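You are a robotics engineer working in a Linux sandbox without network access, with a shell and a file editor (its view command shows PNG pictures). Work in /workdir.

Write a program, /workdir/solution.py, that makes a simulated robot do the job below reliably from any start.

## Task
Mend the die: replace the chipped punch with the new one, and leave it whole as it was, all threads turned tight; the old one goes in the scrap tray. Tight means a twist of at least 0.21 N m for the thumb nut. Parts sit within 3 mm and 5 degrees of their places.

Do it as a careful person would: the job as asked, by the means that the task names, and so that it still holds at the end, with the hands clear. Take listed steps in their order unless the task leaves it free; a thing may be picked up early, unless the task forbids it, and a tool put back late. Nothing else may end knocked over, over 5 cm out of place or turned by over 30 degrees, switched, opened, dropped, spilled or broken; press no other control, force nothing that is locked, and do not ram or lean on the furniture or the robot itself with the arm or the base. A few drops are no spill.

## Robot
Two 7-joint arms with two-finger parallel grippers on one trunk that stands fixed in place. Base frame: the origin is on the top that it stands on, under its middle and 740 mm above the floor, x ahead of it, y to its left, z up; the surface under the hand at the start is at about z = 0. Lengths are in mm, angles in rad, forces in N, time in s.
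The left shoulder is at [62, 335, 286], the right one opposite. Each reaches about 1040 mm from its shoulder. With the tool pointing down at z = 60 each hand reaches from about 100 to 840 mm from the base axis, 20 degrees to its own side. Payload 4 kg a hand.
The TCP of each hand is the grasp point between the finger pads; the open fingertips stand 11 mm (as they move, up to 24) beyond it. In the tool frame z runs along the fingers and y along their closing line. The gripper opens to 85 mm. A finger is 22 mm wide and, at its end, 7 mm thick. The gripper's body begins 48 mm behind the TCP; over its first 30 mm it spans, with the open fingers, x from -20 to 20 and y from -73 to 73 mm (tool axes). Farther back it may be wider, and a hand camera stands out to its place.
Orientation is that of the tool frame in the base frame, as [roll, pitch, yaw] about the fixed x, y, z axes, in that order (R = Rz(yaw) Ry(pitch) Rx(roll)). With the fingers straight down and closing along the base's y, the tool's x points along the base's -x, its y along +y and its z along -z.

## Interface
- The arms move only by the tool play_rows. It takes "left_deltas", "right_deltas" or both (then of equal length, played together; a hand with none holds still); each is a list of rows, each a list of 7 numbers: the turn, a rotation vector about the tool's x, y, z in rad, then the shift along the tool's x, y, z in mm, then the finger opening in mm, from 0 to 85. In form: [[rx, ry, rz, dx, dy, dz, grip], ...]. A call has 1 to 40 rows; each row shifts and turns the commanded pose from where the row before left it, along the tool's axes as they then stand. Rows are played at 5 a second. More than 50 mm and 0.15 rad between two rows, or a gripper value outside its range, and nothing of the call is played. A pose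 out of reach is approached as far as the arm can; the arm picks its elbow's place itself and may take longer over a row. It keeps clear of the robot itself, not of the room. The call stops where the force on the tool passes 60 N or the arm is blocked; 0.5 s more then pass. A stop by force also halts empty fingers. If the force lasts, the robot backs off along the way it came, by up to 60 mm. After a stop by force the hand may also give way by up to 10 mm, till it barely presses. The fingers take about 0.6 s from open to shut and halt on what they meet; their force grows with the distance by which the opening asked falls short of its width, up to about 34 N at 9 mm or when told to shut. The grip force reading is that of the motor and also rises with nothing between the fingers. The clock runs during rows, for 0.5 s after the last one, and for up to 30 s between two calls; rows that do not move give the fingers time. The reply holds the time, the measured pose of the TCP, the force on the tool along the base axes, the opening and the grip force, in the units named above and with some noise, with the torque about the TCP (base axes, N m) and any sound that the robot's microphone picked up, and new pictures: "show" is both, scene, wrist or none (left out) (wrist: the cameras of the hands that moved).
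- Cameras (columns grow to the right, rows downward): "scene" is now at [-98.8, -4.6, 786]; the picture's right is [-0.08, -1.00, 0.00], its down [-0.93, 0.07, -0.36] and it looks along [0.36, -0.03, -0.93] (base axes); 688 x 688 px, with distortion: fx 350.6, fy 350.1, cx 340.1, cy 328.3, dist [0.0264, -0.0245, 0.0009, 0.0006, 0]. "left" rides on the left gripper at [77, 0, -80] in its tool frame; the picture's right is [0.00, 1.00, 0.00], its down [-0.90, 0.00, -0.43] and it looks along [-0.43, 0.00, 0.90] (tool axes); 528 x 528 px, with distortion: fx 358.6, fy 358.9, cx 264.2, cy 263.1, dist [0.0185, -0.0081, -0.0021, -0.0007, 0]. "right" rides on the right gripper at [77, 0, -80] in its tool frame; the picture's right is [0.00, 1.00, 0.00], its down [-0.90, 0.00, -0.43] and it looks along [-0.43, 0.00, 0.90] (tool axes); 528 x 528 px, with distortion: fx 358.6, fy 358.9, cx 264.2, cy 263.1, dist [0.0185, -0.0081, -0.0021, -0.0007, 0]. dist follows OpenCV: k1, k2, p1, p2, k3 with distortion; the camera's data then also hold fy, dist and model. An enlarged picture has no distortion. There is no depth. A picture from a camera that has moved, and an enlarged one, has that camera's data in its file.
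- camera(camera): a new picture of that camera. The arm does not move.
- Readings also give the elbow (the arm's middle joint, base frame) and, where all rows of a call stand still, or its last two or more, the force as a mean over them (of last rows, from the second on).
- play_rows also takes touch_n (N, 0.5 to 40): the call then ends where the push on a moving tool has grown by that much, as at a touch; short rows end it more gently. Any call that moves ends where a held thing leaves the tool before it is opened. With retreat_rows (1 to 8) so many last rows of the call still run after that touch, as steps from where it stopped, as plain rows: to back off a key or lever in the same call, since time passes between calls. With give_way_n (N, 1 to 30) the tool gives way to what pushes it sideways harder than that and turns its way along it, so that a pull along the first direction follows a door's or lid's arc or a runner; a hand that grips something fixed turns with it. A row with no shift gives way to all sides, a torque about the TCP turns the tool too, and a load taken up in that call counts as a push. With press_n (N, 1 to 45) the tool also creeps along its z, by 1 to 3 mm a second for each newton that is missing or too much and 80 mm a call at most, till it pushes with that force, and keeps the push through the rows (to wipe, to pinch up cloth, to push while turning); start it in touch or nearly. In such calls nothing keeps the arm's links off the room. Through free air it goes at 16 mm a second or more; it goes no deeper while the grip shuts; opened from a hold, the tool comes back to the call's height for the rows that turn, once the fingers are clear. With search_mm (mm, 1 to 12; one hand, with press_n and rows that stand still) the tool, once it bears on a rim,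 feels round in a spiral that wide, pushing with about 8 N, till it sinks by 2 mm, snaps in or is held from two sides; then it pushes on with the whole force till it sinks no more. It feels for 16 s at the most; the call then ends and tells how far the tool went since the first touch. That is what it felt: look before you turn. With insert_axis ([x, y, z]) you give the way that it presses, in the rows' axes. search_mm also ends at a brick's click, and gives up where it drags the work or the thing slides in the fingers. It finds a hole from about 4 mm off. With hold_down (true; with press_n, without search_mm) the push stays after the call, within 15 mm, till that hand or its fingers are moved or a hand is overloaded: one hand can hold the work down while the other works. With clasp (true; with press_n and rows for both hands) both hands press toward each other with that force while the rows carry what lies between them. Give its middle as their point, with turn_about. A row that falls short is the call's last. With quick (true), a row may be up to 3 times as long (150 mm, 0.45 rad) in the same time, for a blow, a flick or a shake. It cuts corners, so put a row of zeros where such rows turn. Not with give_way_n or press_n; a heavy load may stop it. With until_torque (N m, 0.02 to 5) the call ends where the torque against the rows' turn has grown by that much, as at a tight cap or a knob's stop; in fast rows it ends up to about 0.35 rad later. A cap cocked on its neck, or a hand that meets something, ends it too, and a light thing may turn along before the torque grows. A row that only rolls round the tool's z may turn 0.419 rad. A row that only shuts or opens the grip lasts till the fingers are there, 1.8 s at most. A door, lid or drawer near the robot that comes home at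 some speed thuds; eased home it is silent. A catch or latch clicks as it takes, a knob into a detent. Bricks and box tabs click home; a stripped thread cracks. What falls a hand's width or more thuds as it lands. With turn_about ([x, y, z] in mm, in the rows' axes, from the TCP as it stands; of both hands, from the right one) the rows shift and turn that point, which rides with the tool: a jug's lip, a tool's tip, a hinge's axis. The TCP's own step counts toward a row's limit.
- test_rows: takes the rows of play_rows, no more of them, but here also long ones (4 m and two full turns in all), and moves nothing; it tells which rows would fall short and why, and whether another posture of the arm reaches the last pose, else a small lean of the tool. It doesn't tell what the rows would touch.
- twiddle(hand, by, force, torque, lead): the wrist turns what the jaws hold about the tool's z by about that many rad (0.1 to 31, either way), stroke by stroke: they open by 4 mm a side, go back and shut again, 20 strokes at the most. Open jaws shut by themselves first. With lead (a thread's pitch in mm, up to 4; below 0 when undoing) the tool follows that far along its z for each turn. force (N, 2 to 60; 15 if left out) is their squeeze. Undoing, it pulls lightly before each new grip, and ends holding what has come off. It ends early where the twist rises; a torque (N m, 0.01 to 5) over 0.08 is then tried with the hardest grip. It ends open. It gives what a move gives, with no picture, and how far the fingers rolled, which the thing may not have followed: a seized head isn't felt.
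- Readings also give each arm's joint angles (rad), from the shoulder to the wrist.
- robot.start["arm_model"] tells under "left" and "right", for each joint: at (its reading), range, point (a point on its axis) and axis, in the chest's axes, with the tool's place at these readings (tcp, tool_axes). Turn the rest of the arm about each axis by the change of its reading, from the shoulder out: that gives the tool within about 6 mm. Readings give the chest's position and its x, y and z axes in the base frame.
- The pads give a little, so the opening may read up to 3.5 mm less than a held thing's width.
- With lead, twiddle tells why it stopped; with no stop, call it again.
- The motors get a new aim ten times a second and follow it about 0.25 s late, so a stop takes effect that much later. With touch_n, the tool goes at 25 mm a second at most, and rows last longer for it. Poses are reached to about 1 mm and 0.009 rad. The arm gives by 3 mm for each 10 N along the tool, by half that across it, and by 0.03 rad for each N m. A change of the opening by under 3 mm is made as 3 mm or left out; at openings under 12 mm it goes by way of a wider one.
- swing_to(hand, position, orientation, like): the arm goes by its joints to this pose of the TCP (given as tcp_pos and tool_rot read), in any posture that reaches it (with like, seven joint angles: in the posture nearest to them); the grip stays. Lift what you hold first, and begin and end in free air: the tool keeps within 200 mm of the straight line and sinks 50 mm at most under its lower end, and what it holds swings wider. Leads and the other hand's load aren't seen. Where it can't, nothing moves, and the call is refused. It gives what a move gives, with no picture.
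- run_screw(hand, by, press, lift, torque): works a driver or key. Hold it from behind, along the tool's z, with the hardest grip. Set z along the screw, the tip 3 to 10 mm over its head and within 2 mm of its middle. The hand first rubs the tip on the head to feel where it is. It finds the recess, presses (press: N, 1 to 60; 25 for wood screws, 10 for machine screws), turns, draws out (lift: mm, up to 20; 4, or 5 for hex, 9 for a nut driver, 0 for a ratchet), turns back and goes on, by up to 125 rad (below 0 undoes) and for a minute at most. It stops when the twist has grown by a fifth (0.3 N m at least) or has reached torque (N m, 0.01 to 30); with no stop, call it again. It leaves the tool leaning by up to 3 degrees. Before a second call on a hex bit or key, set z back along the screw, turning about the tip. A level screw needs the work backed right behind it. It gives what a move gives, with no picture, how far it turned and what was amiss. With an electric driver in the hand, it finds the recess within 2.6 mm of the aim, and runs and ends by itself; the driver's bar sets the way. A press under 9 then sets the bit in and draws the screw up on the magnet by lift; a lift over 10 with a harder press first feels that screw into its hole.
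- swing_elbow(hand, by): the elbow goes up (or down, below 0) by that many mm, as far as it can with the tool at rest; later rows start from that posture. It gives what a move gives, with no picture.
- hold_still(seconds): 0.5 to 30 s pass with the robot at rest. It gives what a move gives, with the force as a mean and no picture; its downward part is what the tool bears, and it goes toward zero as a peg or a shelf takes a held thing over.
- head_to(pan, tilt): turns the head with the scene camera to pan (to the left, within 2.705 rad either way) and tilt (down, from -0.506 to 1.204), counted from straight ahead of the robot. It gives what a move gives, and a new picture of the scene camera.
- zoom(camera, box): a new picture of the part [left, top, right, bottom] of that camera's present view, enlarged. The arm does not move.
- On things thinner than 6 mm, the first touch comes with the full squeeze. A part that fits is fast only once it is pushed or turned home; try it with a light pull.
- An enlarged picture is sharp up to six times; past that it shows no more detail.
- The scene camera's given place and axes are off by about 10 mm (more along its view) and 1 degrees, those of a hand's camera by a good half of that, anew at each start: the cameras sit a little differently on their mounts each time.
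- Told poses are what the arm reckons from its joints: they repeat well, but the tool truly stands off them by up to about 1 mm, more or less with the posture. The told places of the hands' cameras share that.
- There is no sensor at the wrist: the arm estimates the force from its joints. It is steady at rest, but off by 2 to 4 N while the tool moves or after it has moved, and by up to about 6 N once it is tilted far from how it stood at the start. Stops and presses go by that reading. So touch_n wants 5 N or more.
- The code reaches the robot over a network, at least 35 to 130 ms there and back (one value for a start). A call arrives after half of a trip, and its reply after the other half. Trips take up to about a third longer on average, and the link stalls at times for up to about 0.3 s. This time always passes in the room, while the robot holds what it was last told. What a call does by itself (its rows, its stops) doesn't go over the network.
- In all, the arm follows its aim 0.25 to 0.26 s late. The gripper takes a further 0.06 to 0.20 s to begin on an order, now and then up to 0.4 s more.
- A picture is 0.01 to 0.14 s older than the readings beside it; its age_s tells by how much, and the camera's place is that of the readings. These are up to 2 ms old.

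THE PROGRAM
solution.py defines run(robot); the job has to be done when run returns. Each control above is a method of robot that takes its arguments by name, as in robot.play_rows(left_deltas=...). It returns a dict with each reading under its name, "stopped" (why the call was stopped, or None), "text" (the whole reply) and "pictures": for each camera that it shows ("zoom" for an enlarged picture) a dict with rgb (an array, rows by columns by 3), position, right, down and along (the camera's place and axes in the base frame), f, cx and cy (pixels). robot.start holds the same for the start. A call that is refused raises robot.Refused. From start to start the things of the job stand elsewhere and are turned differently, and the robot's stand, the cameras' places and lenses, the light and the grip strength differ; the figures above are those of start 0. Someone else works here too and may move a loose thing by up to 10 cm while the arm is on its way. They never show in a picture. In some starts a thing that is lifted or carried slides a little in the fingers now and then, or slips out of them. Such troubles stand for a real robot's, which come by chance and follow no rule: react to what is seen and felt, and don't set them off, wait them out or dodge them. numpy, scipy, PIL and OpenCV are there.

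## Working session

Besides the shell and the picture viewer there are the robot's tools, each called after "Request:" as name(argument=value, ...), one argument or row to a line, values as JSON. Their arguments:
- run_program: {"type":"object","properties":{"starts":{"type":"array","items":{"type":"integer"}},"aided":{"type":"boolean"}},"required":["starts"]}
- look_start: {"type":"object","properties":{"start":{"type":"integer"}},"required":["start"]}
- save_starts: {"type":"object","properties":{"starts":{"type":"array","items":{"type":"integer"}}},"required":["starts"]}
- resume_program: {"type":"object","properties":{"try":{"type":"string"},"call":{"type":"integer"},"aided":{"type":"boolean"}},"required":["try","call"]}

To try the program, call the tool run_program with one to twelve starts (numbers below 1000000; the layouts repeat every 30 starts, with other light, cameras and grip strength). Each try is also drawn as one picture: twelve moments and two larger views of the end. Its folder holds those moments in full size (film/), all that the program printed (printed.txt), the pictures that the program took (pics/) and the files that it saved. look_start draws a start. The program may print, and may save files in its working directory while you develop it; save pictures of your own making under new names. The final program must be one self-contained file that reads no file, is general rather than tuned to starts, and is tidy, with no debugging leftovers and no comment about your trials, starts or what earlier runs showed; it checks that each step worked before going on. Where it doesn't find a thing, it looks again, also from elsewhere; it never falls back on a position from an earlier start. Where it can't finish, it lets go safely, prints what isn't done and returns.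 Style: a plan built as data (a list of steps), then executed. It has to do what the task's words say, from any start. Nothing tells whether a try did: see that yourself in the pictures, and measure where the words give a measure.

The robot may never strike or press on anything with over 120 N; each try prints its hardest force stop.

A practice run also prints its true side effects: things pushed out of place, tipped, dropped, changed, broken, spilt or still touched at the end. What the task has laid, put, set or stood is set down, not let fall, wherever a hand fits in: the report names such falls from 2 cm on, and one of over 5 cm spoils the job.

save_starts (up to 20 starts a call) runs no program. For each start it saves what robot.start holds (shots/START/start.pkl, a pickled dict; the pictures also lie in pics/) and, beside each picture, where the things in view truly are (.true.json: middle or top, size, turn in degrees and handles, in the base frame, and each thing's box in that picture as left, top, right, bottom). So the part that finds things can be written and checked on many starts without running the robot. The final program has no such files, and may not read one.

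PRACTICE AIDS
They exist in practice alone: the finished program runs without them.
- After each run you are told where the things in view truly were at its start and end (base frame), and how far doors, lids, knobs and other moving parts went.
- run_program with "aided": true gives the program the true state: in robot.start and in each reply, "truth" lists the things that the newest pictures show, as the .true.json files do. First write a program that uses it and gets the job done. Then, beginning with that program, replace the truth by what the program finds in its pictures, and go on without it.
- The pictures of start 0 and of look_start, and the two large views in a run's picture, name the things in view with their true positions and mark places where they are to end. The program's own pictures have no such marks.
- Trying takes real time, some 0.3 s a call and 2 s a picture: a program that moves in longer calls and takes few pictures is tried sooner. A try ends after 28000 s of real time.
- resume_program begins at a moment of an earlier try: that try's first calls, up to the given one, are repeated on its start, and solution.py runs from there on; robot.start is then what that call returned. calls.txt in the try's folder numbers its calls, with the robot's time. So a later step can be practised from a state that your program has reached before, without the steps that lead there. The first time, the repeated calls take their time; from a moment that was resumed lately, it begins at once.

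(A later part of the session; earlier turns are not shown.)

```bash
cd /workdir; ls -la . src dev; wc -l src/*.py; cat src/a_base.py
```

```text
.:
total 26212
drwxr-xr-x  8 agent agent    4096 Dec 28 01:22 .
drwxr-xr-x 22 root  root     4096 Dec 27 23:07 ..
drwxr-xr-x  2 agent agent    4096 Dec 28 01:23 dev
-rw-r--r--  1 agent agent 1950154 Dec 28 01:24 m.png
-rw-r--r--  1 agent agent 1233575 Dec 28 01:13 m2.png
-rw-r--r--  1 agent agent     904 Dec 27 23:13 ov.py
-rw-r--r--  1 agent agent 3593443 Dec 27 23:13 ov0.png
-rw-r--r--  1 agent agent 3842781 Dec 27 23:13 ov12.png
-rw-r--r--  1 agent agent 3609662 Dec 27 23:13 ov18.png
-rw-r--r--  1 agent agent 3780263 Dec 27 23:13 ov24.png
-rw-r--r--  1 agent agent 3734955 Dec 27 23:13 ov6.png
drwxr-xr-x  2 agent agent    4096 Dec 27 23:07 pics
-rw-r--r--  1 agent agent 2559262 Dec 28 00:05 rect0.png
-rw-r--r--  1 agent agent 2472929 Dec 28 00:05 rect15.png
drwxr-xr-x 13 agent agent    4096 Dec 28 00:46 runs
drwxr-xr-x 32 agent agent    4096 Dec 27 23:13 shots
-rw-r--r--  1 agent agent    6828 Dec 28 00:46 solution.py
drwxr-xr-x  2 agent agent    4096 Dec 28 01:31 src
drwxr-xr-x  3 agent agent    4096 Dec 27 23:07 start0

dev:
total 84
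drwxr-xr-x 2 agent agent 4096 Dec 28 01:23 .
drwxr-xr-x 8 agent agent 4096 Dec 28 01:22 ..
-rw-r--r-- 1 agent agent  278 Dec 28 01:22 c30.pkl
-rw-r--r-- 1 agent agent 2354 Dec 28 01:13 col.py
-rw-r--r-- 1 agent agent  912 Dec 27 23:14 e1.py
-rw-r--r-- 1 agent agent  788 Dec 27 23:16 e2.py
-rw-r--r-- 1 agent agent  491 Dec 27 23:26 e3.py
-rw-r--r-- 1 agent agent 1181 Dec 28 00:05 e4.py
-rw-r--r-- 1 agent agent 2518 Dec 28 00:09 e5.py
-rw-r--r-- 1 agent agent 1935 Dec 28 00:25 e6.py
-rw-r--r-- 1 agent agent 3977 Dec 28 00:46 e7.py
-rw-r--r-- 1 agent agent 2199 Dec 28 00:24 kin.py
-rw-r--r-- 1 agent agent 1358 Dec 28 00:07 m1.py
-rw-r--r-- 1 agent agent  360 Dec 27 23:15 mont.py
-rw-r--r-- 1 agent agent 1362 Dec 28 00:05 rect.py
-rw-r--r-- 1 agent agent 1152 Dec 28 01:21 t1.py
-rw-r--r-- 1 agent agent 2739 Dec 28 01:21 t2.py
-rw-r--r-- 1 agent agent 1995 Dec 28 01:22 t3.py
-rw-r--r-- 1 agent agent 2054 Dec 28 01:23 t4.py
-rw-r--r-- 1 agent agent 2845 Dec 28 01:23 vlib.py
-rw-r--r-- 1 agent agent 2851 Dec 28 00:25 xlib.py

src:
total 60
drwxr-xr-x 2 agent agent  4096 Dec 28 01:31 .
drwxr-xr-x 8 agent agent  4096 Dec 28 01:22 ..
-rw-r--r-- 1 agent agent 11949 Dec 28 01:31 a_base.py
-rw-r--r-- 1 agent agent 13339 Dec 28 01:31 b_vision.py
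-rw-r--r-- 1 agent agent  7854 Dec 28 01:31 c_bench.py
-rw-r--r-- 1 agent agent 14701 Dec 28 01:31 d_arm.py
  276 src/a_base.py
  255 src/b_vision.py
  132 src/c_bench.py
  289 src/d_arm.py
  952 total
"""Mend a die: swap its chipped punch for the new one and put it together again.

The things of the job are modelled as stacks of simple solids.  The same models are matched to
the pictures, tell what hides what, and are the obstacles round which the arms' paths are planned.
Lengths are in mm, angles in rad, and poses are 4 x 4 matrices in the base frame.
"""
import itertools
from dataclasses import dataclass

import cv2
import numpy as np
from numpy.linalg import inv, norm
from scipy.spatial.transform import Rotation


class Mishap(Exception):
    """Something did not go as planned; the step may be tried again."""


# --------------------------------------------------------------------------------------- poses

EAST, NORTH, UP = np.eye(3)
DOWNWARD = np.column_stack([NORTH, EAST, -UP])      # a tool that points down, at heading 0


def turn(vector):
    """The rotation matrices of rotation vectors."""
    vector = np.array(vector, float)
    return Rotation.from_rotvec(vector.reshape(-1, 3)).as_matrix().reshape(vector.shape + (3,))


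def turn_of(axes):
    """The rotation vectors of rotation matrices."""
    return Rotation.from_matrix(np.array(axes).reshape(-1, 3, 3)).as_rotvec().reshape(axes.shape[:-1])


def pose(position=(0, 0, 0), axes=np.eye(3)):
    position = np.asarray(position, float)
    result = np.zeros(np.broadcast_shapes(position.shape[:-1], axes.shape[:-2]) + (4, 4))
    result[..., :3, :3], result[..., :3, 3], result[..., 3, 3] = axes, position, 1
    return result


def spun(angle, axis=UP):
    return pose(axes=turn(np.multiply.outer(angle, axis)))


def pointing(headings, lean=0.):
    """The axes of a tool that points down but for a lean about its closing line."""
    return turn(np.multiply.outer(headings, UP)) @ DOWNWARD @ turn(np.multiply.outer(lean, NORTH))


def raised(frame, height):
    return pose(np.multiply.outer(height, UP)) @ frame


def placed(frame, points):
    """Points given in a frame, as seen from outside it."""
    return points @ np.swapaxes(frame[..., :3, :3], -1, -2) + frame[..., None, :3, 3]


def nudge(frame, change):
    """The motion that shifts and turns by the six numbers of change, in the axes of frame."""
    return frame @ pose(change[..., :3], turn(change[..., 3:])) @ inv(frame)


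def unit(vectors):
    return vectors / np.maximum(norm(vectors, axis=-1, keepdims=True), 1e-9)


def bearing(vectors):
    return np.arctan2(vectors[..., 1], vectors[..., 0])


def heading(frame):
    """The bearing of a frame's y axis: a tool's closing line, or the way across a plate."""
    return bearing(frame[..., :3, 1])


def wrapped(angle, period=2 * np.pi):
    return (angle + period / 2) % period - period / 2


def grid(*axes):
    return np.stack(np.meshgrid(*axes, indexing='ij'), -1).reshape(-1, len(axes))


# -------------------------------------------------------------------------------------- things

@dataclass(frozen=True)
class Solid:
    """An upright box, or a cylinder where it has no width, in the frame of its thing."""
    length: float
    width: float
    bottom: float
    top: float
    colour: str = ''        # of its top face; a solid without one is not looked for
    x: float = 0
    y: float = 0
    bevel: float = 0        # by this much the top face is smaller all round
    holes: tuple = ()       # (x, diameter) of each hole in the top face
    flanks: bool = False    # the outline of a cylinder's side is looked for as well

    @property
    def thick(self):
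        """Whether it is more than an outline."""
        return self.top - self.bottom > 1

    def distance(self, points):
        x, y = np.abs(points[..., 0] - self.x), np.abs(points[..., 1] - self.y)
        z = np.maximum(self.bottom - points[..., 2], points[..., 2] - self.top)
        if self.width:
            beyond = np.stack([x - self.length / 2, y - self.width / 2, z])
        else:
            beyond = np.stack([np.hypot(x, y) - self.length / 2, z])
        return norm(np.maximum(beyond, 0), axis=0) + np.minimum(beyond.max(0), 0)

    def crosses(self, points, eye):
        """Whether the solid stands between each point and the eye."""
        start = points - [self.x, self.y, (self.top + self.bottom) / 2]
        way = eye - points + 1e-9
        half = np.array([self.length, self.width or self.length, self.top - self.bottom]) / 2
        ends = np.stack([(-half - start) / way, (half - start) / way])
        enter, leave = np.maximum(ends.min(0).max(-1), 0), np.minimum(ends.max(0).min(-1), 1)
        if self.width:
            return enter < leave
        nearest = -(start * way)[:, :2].sum(-1) / (way * way)[:, :2].sum(-1)
        passing = start + np.clip(nearest, enter, leave)[:, None] * way
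        return (enter < leave) & (norm(passing[:, :2], axis=-1) < half[0])

    def contours(self, eye):
        """Its edges, each as points, their tangents, a point on the inner side and a colour."""
        centre = np.array([self.x, self.y, self.top])
        a, b = self.length / 2 - self.bevel, self.width / 2 - self.bevel
        if self.width:
            for along, across, reach, offset in ((EAST, NORTH, a, b), (NORTH, EAST, b, a)):
                steps = np.linspace(5 - reach, reach - 5, int(np.clip(reach / 2.5, 4, 32)))[:, None]
                for side in (-offset, offset):
                    yield centre + steps * along + side * across, along, centre, self.colour
        else:
            radial = circle(a)
            yield centre + a * radial, np.cross(UP, radial), centre - UP, self.colour
        for x, diameter in self.holes:
            radial, middle = circle(diameter / 2), centre + x * EAST
            yield middle + diameter / 2 * radial, np.cross(UP, radial), middle + diameter * radial, self.colour
        if self.flanks:
            axis = centre - np.arange(2, self.top - self.bottom - 1, 1.5)[:, None] * UP
            side = unit(np.cross(UP, eye - centre)) * self.length / 2
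            for sign in (-1, 1):
                yield axis + sign * side, UP, axis, 'other'
            radial, foot = circle(self.length / 2), centre + (self.bottom - self.top) * UP
            yield foot + self.length / 2 * radial, np.cross(UP, radial), foot + 3 * UP, 'other'


def circle(radius):
    angles = np.linspace(0, 2 * np.pi, int(np.clip(4 * radius, 20, 48)), endpoint=False)
    return np.column_stack([np.cos(angles), np.sin(angles), 0 * angles])


def rod(diameter, bottom, top, colour='', **details):
    return Solid(diameter, 0, bottom, top, colour, **details)


POST_X, PITCH, THREAD = 52, 1.25, 7.5       # the posts' places; their thread's pitch and length
POST_HOLES = ((-POST_X, 14.5), (POST_X, 14.5))
DIE = (Solid(160, 96, 0, 20, 'dark', bevel=.4), Solid(126, 40, 20, 60),
       Solid(136, 44, 60, 70, 'steel', holes=((0, 11.2),)),
       *(rod(14, 70, 84, 'steel', x=x, bevel=.9) for x in (-22, 22)),
       *(rod(13, 70, 93, x=x) for x in (-POST_X, POST_X)),
       *(rod(8, 93, 115, 'steel', x=x, bevel=.9) for x in (-POST_X, POST_X)))
BACKING_PLATE = (Solid(136, 44, 0, 18, 'blue', holes=POST_HOLES),)
SHANK_PLATE = (Solid(136, 44, 0, 10, 'dark', holes=POST_HOLES), rod(18, 10, 36.7, 'steel', bevel=.4))
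NUT = (rod(30, 0, 15, 'gold', bevel=.8, holes=((0, 8.7),)),)
NEW_PUNCH = (rod(14, 30, 44, 'gold', bevel=.9, flanks=True), rod(9, 6, 30, flanks=True), rod(5, 0, 6, flanks=True))
OLD_PUNCH = (rod(14, 30, 44, 'red', flanks=True), rod(9, 6, 30, flanks=True), rod(5, 0, 6))
TRAY_FLOOR = 4
TRAY = (Solid(130, 100, 25.9, 26, 'red'), Solid(130, 100, 0, TRAY_FLOOR),
        *(Solid(130, 5, 0, 26, y=y) for y in (-47.5, 47.5)), *(Solid(5, 100, 0, 26, x=x) for x in (-62.5, 62.5)))
RACK = (Solid(70, 34, 0, 44, 'white'), Solid(104, 16, 0, 3))
LEAFLET = (Solid(420, 297, -4, 0, 'white'), Solid(420, 230, -50, 0, y=-33))
MAST = (rod(94, 0, 46), rod(50, 46, 88), Solid(177, 46, 86, 118, x=-6.5), rod(72, 86, 118, x=-68))
POLE, POLE_FOOT = (rod(38, 0, 720),), pose((5, 0, 102), turn(-.248 * NORTH))
COLUMN = (rod(96, 0, 230), rod(136, 230, 345))

UPRIGHT = np.eye(4)
LEAFLET_STANDING = pose((0, 0, 132.5), turn(1.1 * EAST))
PUNCH_LYING = pose((0, 0, 2.5), turn(1.44 * NORTH))
NUT_ON_RIM = pose((0, 0, 14.7), turn(np.pi / 2 * NORTH))


class Thing:
    """Solids with a pose.  A thing may ride on a carrier: the die, the tray or an arm."""

    def __init__(self, name, solids, where=None, postures=(UPRIGHT,), doubt=0):
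        self.name, self.solids, self.body = name, solids, solids[0]
        self.postures = postures        # the ways in which it can rest on a level top
        self.doubt = doubt              # how far it may be from where it is thought to be
        self.carrier, self.local = None, where
        self.extent = max(norm([abs(s.x) + s.length / 2, abs(s.y) + (s.width or s.length) / 2,
                                max(s.top, -s.bottom)]) for s in solids)

    @property
    def known(self):
        return self.local is not None and (self.carrier is None or self.carrier.known)

    @property
    def pose(self):
        return self.local if self.carrier is None else self.carrier.pose @ self.local

    @pose.setter
    def pose(self, where):
        self.local = where if self.carrier is None else inv(self.carrier.pose) @ where

    @property
    def centre(self):
        """The middle of its first solid, by which it is gripped."""
        return placed(self.pose, np.array([[0, 0, (self.body.top + self.body.bottom) / 2]]))[0]

    @property
    def upright(self):
        return self.pose[2, 2] > .7

    @property
    def breadth(self):
        return self.body.width or self.body.length

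    def hand_over(self, carrier):
        where, self.carrier = self.pose, carrier
        self.pose = where

    def distance(self, points, within=100):
        local = placed(inv(self.pose), points)
        near = (local ** 2).sum(-1) < (self.extent + within) ** 2
        result, local = np.full(near.shape, float(within)), local[near]
        result[near] = np.min([solid.distance(local) for solid in self.solids if solid.thick], axis=0)
        return result

    def hides(self, points, eye):
        back = inv(self.pose)
        points, eye = placed(back, points), placed(back, eye[None])[0]
        return np.any([solid.crosses(points, eye) for solid in self.solids if solid.thick], axis=0)


class Part(Thing):
    """A thing that the hands move.  Its seat is its place in the frame of the die."""

    def __init__(self, name, solids, seat, postures=(UPRIGHT,)):
        super().__init__(name, solids, postures=postures)
        self.seat = pose(seat)
        self.opening = self.breadth + 13

    def grasps(self, lean, headings=None):
        """The poses of a tool that grips it with this lean, with the fingertips just above its foot."""
        if self.body.width:
            headings = heading(self.pose) + np.array([0, np.pi])
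        elif not self.upright:
            headings = bearing(self.pose[:3, 2]) + np.array([-np.pi / 2, np.pi / 2])
        elif headings is None:
            headings = np.arange(24) * np.pi / 12
        height = self.body.top - self.body.bottom if self.upright else self.breadth
        depth, sine = height / 2 - (2.1 if self.body.width else 1.6), np.sin(lean)
        depth = min(depth, (depth - (11 - 10 * abs(sine)) * abs(sine)) / np.cos(lean))
        return pose(self.centre, pointing(headings, lean)) @ pose((10 * sine, 0, depth - fingertip(self.breadth)))

    def balls(self):
        """Balls in its own frame that roughly fill it."""
        if self.body.width:
            return np.array([(x, y, 9, 11) for x in np.linspace(-60, 60, 7) for y in (-13, 13)])
        if self.body.flanks:
            return np.array([(0, 0, z, 6) for z in (6, 17, 28, 38)])
        return np.column_stack([8 * circle(0)[::4] + 7.5 * UP, np.full(5, 7.5)])


def fingertip(gap):
    """How far the fingertips stand beyond the TCP at this opening."""
    return np.interp(gap, [0, 14, 30, 44, 60, 85], [24.3, 24.4, 23.8, 22.2, 19.3, 11])
```

```bash
cd /workdir; cat src/b_vision.py
```

```text
# -------------------------------------------------------------------------------------- vision

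ROOM = (-400, 800), (-800, 800)         # the ranges of x and y in which things are looked for
COLOURS = ('mat', 'other', 'gold', 'red', 'blue', 'dark', 'steel', 'white')


def colour_bits(rgb):
    """For each pixel, one bit for each of COLOURS that it may pass for."""
    hue, sat, val = cv2.split(cv2.cvtColor(rgb / 255, cv2.COLOR_RGB2HSV))
    green = (hue > 125) & (hue < 185) & (sat > .35) & (val > .08)
    bluish = (hue > 185) & (hue < 290)
    tests = dict(mat=green, other=~green,
                 gold=(hue > 25) & (hue < 65) & (sat > .34) & (val > .15),
                 red=((hue > 335) | (hue < 18)) & (sat > .45) & (val > .12),
                 blue=(hue > 190) & (hue < 235) & (sat > .68) & (val > .12),
                 dark=((sat < .35) | bluish | (val < .08)) & (val < .62),
                 steel=sat < .35, white=(sat < .34) & (val > .45))
    return sum(tests[name].astype(np.uint8) << bit for bit, name in enumerate(COLOURS))


def camera_pose(picture):
    axes = np.column_stack([picture['right'], picture['down'], picture['along']])
    return pose(picture['position'], turn(turn_of(axes)))


class Camera:
    """One of the robot's cameras, with what is known of the error in its told place."""

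    def __init__(self, link, name, doubt):
        picture = link.readings['pictures'][name]
        self.link, self.name, self.doubt = link, name, doubt
        self.focus, self.middle, self.size = picture['f'], np.array([picture['cx'], picture['cy']]), len(picture['rgb'])
        self.correction, self.calibrated = np.eye(4), False

    def box(self, frame, point, radius):
        """The part of the picture that shows a ball round this point to the camera at frame."""
        x, y, depth = placed(inv(frame @ self.correction), point[None])[0]
        half = np.clip(radius * self.focus / max(depth, 1), self.size / 12, self.size / 2)
        middle = np.clip(self.middle + self.focus * np.array([x, y]) / max(depth, 1), half, self.size - half)
        corner = (middle - half).astype(int)
        return [*corner.tolist(), *(corner + int(2 * half)).tolist()]

    def view(self, balls, box=None):
        reply = self.link.call('zoom', camera=self.name, box=box or [0, 0, self.size, self.size])
        return View(reply['pictures']['zoom'], self.correction, balls, self.doubt)


class View:
    """An undistorted picture, the place of its camera, and which of its pixels the robot leaves clear."""

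    def __init__(self, picture, correction, balls, doubt):
        self.told, self.doubt = camera_pose(picture), doubt
        self.pose = self.told @ correction
        self.focus, self.middle = picture['f'], np.array([picture['cx'], picture['cy']])
        self.rgb = cv2.GaussianBlur(picture['rgb'].astype(np.float32), (0, 0), .8)
        self.bits = colour_bits(self.rgb)
        self.clear = self.clear_of(balls)

    def clear_of(self, balls):
        height, width = self.bits.shape
        pixels = grid(np.arange(1.5, height, 4), np.arange(1.5, width, 4))[:, ::-1]
        rays = unit(np.column_stack([(pixels - self.middle) / self.focus, np.ones(len(pixels))]))
        centres = placed(inv(self.pose), balls[:, :3])
        tangents = (centres ** 2).sum(-1) - balls[:, 3] ** 2
        ahead = (tangents > 400) & (centres[:, 2] > 0)
        missed = (rays @ centres[ahead].T < np.sqrt(tangents[ahead])).all(-1)
        clear = cv2.resize(missed.reshape(len(np.arange(1.5, height, 4)), -1).astype(np.uint8), (width, height)) > 0
        clear[:2] = clear[-2:] = clear[:, :2] = clear[:, -2:] = False
        return clear

    @property
    def eye(self):
        return self.pose[:3, 3]

    def project(self, points):
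        local = placed(inv(self.pose), points)
        return local[..., :2] * (self.focus / np.maximum(local[..., 2:], 1)) + self.middle

    def pixel_size(self, point):
        return max((point - self.eye) @ self.pose[:3, 2], 20) / self.focus

    def lookup(self, points):
        """The pixels that show these points, as an index, and whether those are in clear view."""
        pixels = np.clip(self.project(points) + .5, 0, np.array(self.bits.shape[::-1]) - 1).astype(int)
        index = pixels[..., 1], pixels[..., 0]
        return index, self.clear[index]

    def shows(self, points, colour):
        index, clear = self.lookup(points)
        return clear & (self.bits[index] >> COLOURS.index(colour) & 1 > 0)

    def sees(self, points, things=()):
        """Whether each point is in the picture with neither the robot nor a thing before it."""
        seen = self.lookup(points)[1]
        for thing in things:
            if seen.any():
                seen[seen] = ~thing.hides(points[seen], self.eye)
        return seen


@dataclass
class Marks:
    """Points on the edges of things, with normals that point outward, square to the line of sight."""
    points: np.ndarray
    normals: np.ndarray
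    colours: np.ndarray

    @classmethod
    def of(cls, things, eye):
        found = []
        for thing in things:
            local_eye = placed(inv(thing.pose), eye[None])[0]
            for solid in thing.solids:
                for points, tangents, inner, colour in solid.contours(local_eye) if solid.colour or solid.flanks else ():
                    normals = unit(np.cross(tangents, points - local_eye))
                    normals *= np.sign((normals * (points - inner)).sum(-1, keepdims=True))
                    if colour:
                        found.append((placed(thing.pose, points), normals @ thing.pose[:3, :3].T,
                                      np.full(len(points), COLOURS.index(colour))))
        return cls(*map(np.concatenate, zip(*found)))

    def __getitem__(self, chosen):
        return Marks(self.points[chosen], self.normals[chosen], self.colours[chosen])

    def __len__(self):
        return len(self.points)

    def seen_in(self, view, things):
        return self[view.sees(self.points + .5 * self.normals + 1.5 * unit(view.eye - self.points), things)]

    def contrast(self, view, motions, reach):
        """For each motion of the marks, how well they lie on edges with their colour inside."""
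        scores = []
        for some in np.array_split(motions, 1 + len(motions) * len(self) // 100000):
            inner, seen = view.lookup(placed(some, self.points - reach * self.normals))
            outer, seen_too = view.lookup(placed(some, self.points + reach * self.normals))
            colour = (view.bits[inner] >> self.colours & 1) * (1 - (view.bits[outer] >> self.colours & 1))
            step = np.minimum(np.abs(view.rgb[inner] - view.rgb[outer]).sum(-1) / 60, 1)
            scores.append(((colour + step) * (seen & seen_too)).mean(-1))
        return np.concatenate(scores)

    def offsets(self, view, reach):
        """How far along its normal the picture has an edge near each mark, and how clear that is."""
        pixel = view.pixel_size(self.points.mean(0))
        reach, spacing = max(reach, 2 * pixel), max(reach / 16, pixel / 2)
        steps = np.arange(-round(reach / spacing) - 2, round(reach / spacing) + 3) * spacing
        pixels = view.project(self.points[:, None] + steps[:, None] * self.normals[:, None])
        profile = cv2.remap(view.rgb, pixels.astype(np.float32), None, cv2.INTER_LINEAR, None, cv2.BORDER_REPLICATE)
        slope, steps = norm(profile[:, 2:] - profile[:, :-2], axis=-1) * pixel / spacing, steps[1:-1]
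        before, middle, after = slope[:, :-2], slope[:, 1:-1], slope[:, 2:]
        merit = np.sqrt(middle) * (middle >= before) * (middle > after) * np.exp(-(steps[1:-1] / reach) ** 2)
        best = np.arange(len(self)), merit.argmax(-1)
        shift = (after - before)[best] / np.maximum(2 * (2 * middle - before - after)[best], 1e-6)
        clearness = np.clip((middle[best] - 3) / 12, 0, 1) * (merit[best] > 0)
        return steps[1:-1][best[1]] + np.clip(shift, -.5, .5) * spacing, clearness


def leverage(marks, frame):
    """How far each mark moves along its normal for each of the six ways in which frame may move."""
    normals = marks.normals @ frame[:3, :3]
    return np.hstack([normals, np.cross(placed(inv(frame), marks.points), normals)])


def search(view, things, others, frame, spans):
    """Move things[0], with the rest riding on it, to its best match within spans in the axes of frame."""
    marks = Marks.of(things, view.eye).seen_in(view, things + others)
    if len(marks) < 12:
        return
    marks = marks[::1 + len(marks) // 160]
    arm = norm(marks.points - frame[:3, 3], axis=-1).mean()
    step = max(1.2, view.pixel_size(frame[:3, 3]), max(spans[:3]) / 9)
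    counts = np.ceil(np.multiply(spans, [1, 1, 1, arm, arm, arm]) / step).astype(int)
    changes = grid(*(np.linspace(-span, span, 2 * count + 1) for span, count in zip(spans, counts)))
    motions = nudge(frame, changes)
    remoteness = norm(changes / np.maximum(spans, 1e-9), axis=-1)
    things[0].pose = motions[np.argmax(marks.contrast(view, motions, step) - .03 * remoteness)] @ things[0].pose


def settle(views, things, others, frame, leeway, camera_leeway=np.zeros(6), reaches=(3, 2, 1.2, .8, .8)):
    """Fit the pose of things[0], and with camera_leeway that of the views, to the edges in the views."""
    leeway = np.maximum(np.r_[leeway, camera_leeway], 1e-6)
    total = np.zeros(12)
    for reach in reaches:
        rows, misses, weights, scales = [], [], [], []
        for view in views:
            marks = Marks.of(things, view.eye).seen_in(view, things + others)
            if len(marks):
                miss, clearness = marks.offsets(view, reach)
                rows.append(np.hstack([leverage(marks, frame), -leverage(marks, view.pose)]))
                misses.append(miss)
                weights.append(clearness)
                scales.append(np.full(len(marks), max(reach / 3, view.pixel_size(frame[:3, 3]) / 2)))
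        if not rows:
            break
        rows, misses, weights, scales = map(np.concatenate, (rows, misses, weights, scales))
        change = np.zeros(12)
        for _ in range(6):
            trust = weights / (scales ** 2 + (misses - rows @ change) ** 2) / 8
            change = np.linalg.solve((rows.T * trust) @ rows + np.diag(leeway ** -2.),
                                     (rows.T * trust) @ misses - total / leeway ** 2)
        total += change
        motion, step = nudge(frame, change[:6]), nudge(np.eye(4), change[6:])
        things[0].pose, frame = motion @ things[0].pose, motion @ frame
        for view in views:
            view.pose = view.pose @ step


def agreement(view, things, others):
    """How well the view bears out the things where they are thought to be, from 0 to 1."""
    marks = Marks.of(things, view.eye).seen_in(view, things + others)
    if len(marks) < 16:
        return 0
    slack = max(.6, view.pixel_size(marks.points.mean(0)))
    miss, clearness = marks.offsets(view, 2.5 * slack)
    inner, _ = view.lookup(marks.points - 1.5 * slack * marks.normals)
    return np.mean((np.abs(miss) < slack) & (clearness > .2) & (view.bits[inner] >> marks.colours & 1 > 0))


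def exposure(view, thing, others):
    """The share of a thing's main outline that the view has a free sight of."""
    outline = Marks.of([Thing(thing.name, thing.solids[:1], thing.pose)], view.eye)
    outline = outline[outline.colours == COLOURS.index(thing.body.colour)]
    return len(outline.seen_in(view, others)) / len(outline)


def sightings(view, things, others, posture, top, count=4):
    """The likeliest poses of things[0] in this posture, anywhere on the bench's top."""
    thing, above = things[0], 2000 * UP
    thing.pose = posture
    marks = Marks.of(things, above)
    marks = marks[~np.any([each.hides(marks.points + .5 * marks.normals + 1.5 * UP, above) for each in things], 0)]
    marks = marks[::1 + len(marks) // 100]
    middle = thing.centre + thing.upright * (thing.body.top - thing.body.bottom) / 2 * UP
    step = np.clip(thing.breadth / 12, 2, 14)
    cells = grid(*(np.arange(low, high, step) for low, high in ROOM), middle[2:])
    cells = cells[~view.shows(cells, 'mat')]
    cells = cells[view.lookup(cells)[1] | (thing.breadth > 40)]
    ring = cells[:, None] + .33 * thing.breadth * circle(0)[::2]
    cells = cells[view.shows(ring, thing.body.colour).mean(-1) > .35]
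    cells = cells[view.sees(cells, others) | ~view.lookup(cells)[1]]
    reach = norm(marks.points[:, :2] - middle[:2], axis=-1).max()
    period = 2 * np.pi if not thing.upright else np.pi if thing.body.width else 1e-9
    motions = (pose(cells)[:, None] @ spun(np.arange(0, period, 1.5 * step / reach)) @ pose(-middle)).reshape(-1, 4, 4)
    foot = marks.points[marks.points[:, 2] < marks.points[:, 2].min() + 15]
    motions = motions[(top.distance(placed(motions, foot[::1 + len(foot) // 6])) < -15).mean(-1) > .6]
    if not len(motions):
        return []
    motions = motions[np.argsort(-marks[::5].contrast(view, motions, step))[:4000]]
    scores, places, found = marks.contrast(view, motions, step), placed(motions, middle[None])[:, 0], []
    while len(found) < count and scores.max() > .25:
        found.append(motions[scores.argmax()] @ posture)
        scores[norm(places - places[scores.argmax()], axis=-1) < min(thing.breadth / 2, 60)] = 0
    return found
```

```bash
cd /workdir; cat src/c_bench.py
```

```text
# --------------------------------------------------------------------------------------- bench

CELL = 5
FLOOR_PLAN = grid(*(np.arange(low, high, CELL) for low, high in ROOM), [0.]).reshape(
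    (ROOM[0][1] - ROOM[0][0]) // CELL, -1, 3)
MATCH = .45         # the least agreement at which a thing counts as seen


class Bench:
    """What is known of the bench and of the things on it."""

    def __init__(self, columns):
        self.die, self.tray, self.rack = Thing('die', DIE), Thing('scrap tray', TRAY), Thing('rack', RACK)
        self.leaflet = Thing('leaflet', LEAFLET, postures=(LEAFLET_STANDING,))
        self.nuts = [Part(name, NUT, (x, 0, 98), (UPRIGHT, NUT_ON_RIM))
                     for name, x in (('first nut', -POST_X), ('second nut', POST_X))]
        self.plates = [Part('shank plate', SHANK_PLATE, (0, 0, 88)), Part('backing plate', BACKING_PLATE, (0, 0, 70))]
        self.old_punch, self.new_punch = (Part(name, solids, (0, 0, 40), (UPRIGHT, PUNCH_LYING))
                                          for name, solids in (('chipped punch', OLD_PUNCH), ('new punch', NEW_PUNCH)))
        for part in self.nuts + self.plates + [self.old_punch]:
            part.carrier, part.local = self.die, part.seat
        self.things = [self.die, self.leaflet, self.tray, self.rack,
                       *self.nuts, *self.plates, self.old_punch, self.new_punch]
        self.fixtures = [Thing('mast', MAST, np.eye(4), doubt=3), Thing('pole', POLE, POLE_FOOT, doubt=5),
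                         *(Thing('column', COLUMN, pose(foot), doubt=3) for foot in columns)]
        self.top, self.walls = None, []
        self.free = np.zeros(FLOOR_PLAN.shape[:2], bool)

    def __getitem__(self, name):
        return next(thing for thing in self.things if thing.name == name)

    def besides(self, *things):
        """Every known thing but these."""
        return [thing for thing in self.things + self.fixtures if thing.known and thing not in things]

    def group(self, thing):
        """A thing and the parts by which it is also recognised."""
        return [thing] + [part for part in self.nuts + self.plates if part.carrier is thing]

    def trace(self, view):
        """Find the outline of the mat on which the robot stands, and the walls along it."""
        colours, green = view.rgb[view.lookup(FLOOR_PLAN)[0]] + 1, view.shows(FLOOR_PLAN, 'mat')
        near = green & (np.abs(norm(FLOOR_PLAN, axis=-1) - 100) < 25) & (FLOOR_PLAN[..., 0] > 0)
        if not near.any():
            raise Mishap('the mat is not to be seen')
        usual = np.median(colours[near], axis=0)
        alike = green & (norm(unit(colours) - unit(usual), axis=-1) < .16) & (colours[..., 1] > .5 * usual[1])
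        _, labels = cv2.connectedComponents(cv2.morphologyEx(alike.astype(np.uint8), cv2.MORPH_OPEN, np.ones((3, 3))))
        mat = np.isin(labels, labels[near]) & (labels > 0)
        middle, (length, width), angle = cv2.minAreaRect(FLOOR_PLAN[mat][:, :2].astype(np.float32))
        self.top = Thing('mat', (Solid(length, width, -400, 400),), pose((*middle, 0)) @ spun(np.radians(angle)))
        self.walls = []
        for quarter, (along, out) in enumerate([(width, length), (length, width)] * 2):
            edge = self.top.pose @ spun(quarter * np.pi / 2) @ pose((out / 2 + 25, 0, 0))
            points = placed(edge, grid([0], np.linspace(-along, along, 30) / 2, [60, 120, 180, 240]))
            if view.shows(points, 'white').sum() > max(10, .75 * view.sees(points).sum()):
                self.walls.append(Thing('wall', (Solid(600, 3000, -500, 2000, x=300),), edge, doubt=15))
        self.free[:] = False

    def note_free(self, view):
        """Enter in the floor plan where the view shows bare mat and where it shows something else."""
        cells = FLOOR_PLAN.reshape(-1, 3)
        seen = view.sees(cells, self.besides()) & (self.top.distance(cells) < 0)
        self.free.flat[seen] = view.shows(cells[seen], 'mat')

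    def match(self, thing, view, span):
        """Fit a thing to the view near where it is thought to be, and tell how well it agrees."""
        group = self.group(thing)
        fixed = [each for each in group if each not in self.plates[:len(group) - 1] or each is thing]
        twist = 0 if thing.upright and not thing.body.width else min(.3, span / thing.extent)
        search(view, group, self.besides(*group), pose(thing.centre), [span, span, 0, 0, 0, twist])
        settle([view], fixed, self.besides(*fixed), pose(thing.centre), [3, 3, 0, 0, 0, twist])
        return agreement(view, group, self.besides(*group))

    def confirm(self, thing, view):
        """Whether the view shows the thing about where it is thought to be; if so, update its pose."""
        if not thing.known:
            return False
        before = thing.local
        if self.match(thing, view, 6 + max(view.doubt, thing.doubt)) < MATCH:
            thing.local = before
            return False
        thing.doubt = view.doubt
        return True

    def spot(self, thing, view, levels=(0,)):
        """Whether the view shows the thing anywhere; if so, update its pose."""
        before, carrier, best = thing.local, thing.carrier, (MATCH + .05, None)
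        former = heading(thing.pose) if thing.known else None
        thing.carrier, thing.local = None, np.eye(4)
        group = self.group(thing)
        for level, posture in itertools.product(levels, thing.postures):
            for thing.pose in sightings(view, group, self.besides(*group), raised(posture, level), self.top):
                score = self.match(thing, view, 6 + thing.breadth / 20)
                score *= min(1, .4 + exposure(view, thing, self.besides(*group)))
                if score > best[0]:
                    best = score, thing.pose
        if best[1] is None:
            thing.carrier, thing.local = carrier, before
            return False
        thing.pose, thing.doubt = best[1], view.doubt
        if former is not None and thing.upright and abs(wrapped(heading(thing.pose) - former)) > np.pi / 2:
            thing.pose = thing.pose @ spun(np.pi)
        return True

    def refresh(self, view):
        """Update whatever stands on the bench by itself and lies well within the view."""
        for thing in self.things:
            if thing.known and thing.carrier is None and thing is not self.leaflet:
                if exposure(view, thing, self.besides(*self.group(thing))) > .6 and not self.confirm(thing, view):
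                    self.spot(thing, view)
        self.note_free(view)

    def room(self, part, poses):
        """For each pose, the width of the bare strip of mat that would be left round the part."""
        spans = CELL * cv2.distanceTransform(cv2.medianBlur(self.free.astype(np.uint8), 3), cv2.DIST_L2, 5)
        ends = np.linspace(-1, 1, 5) * (part.body.length / 2 - 14) if part.body.width else np.zeros(1)
        points = placed(poses, np.outer(ends, EAST) + 10 * UP)
        cells = np.clip(np.rint((points - FLOOR_PLAN[0, 0])[..., :2] / CELL).astype(int), 0, np.array(spans.shape) - 1)
        others = [thing.distance(points) - thing.doubt for thing in self.besides(part)
                  if isinstance(thing.carrier, (Thing, type(None)))]
        return np.min([spans[cells[..., 0], cells[..., 1]], *others], axis=0).min(-1) - part.breadth / 2

    def spots(self, part):
        """Upright poses on bare mat where the part may be set down, the handiest first."""
        cells = FLOOR_PLAN[::3, ::3][self.free[::3, ::3]]
        poses = (pose(cells)[:, None] @ spun(np.arange(12) * np.pi / 6 + heading(self.top.pose))).reshape(-1, 4, 4)
        room = self.room(part, poses)
        cost = norm(poses[:, :3, 3] - self.die.pose[:3, 3], axis=-1) + 6 * np.maximum(30 - room, 0)
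        return poses[np.argsort(np.where(room > 12, cost, np.inf), kind='stable')[:np.sum(room > 12)]]
```

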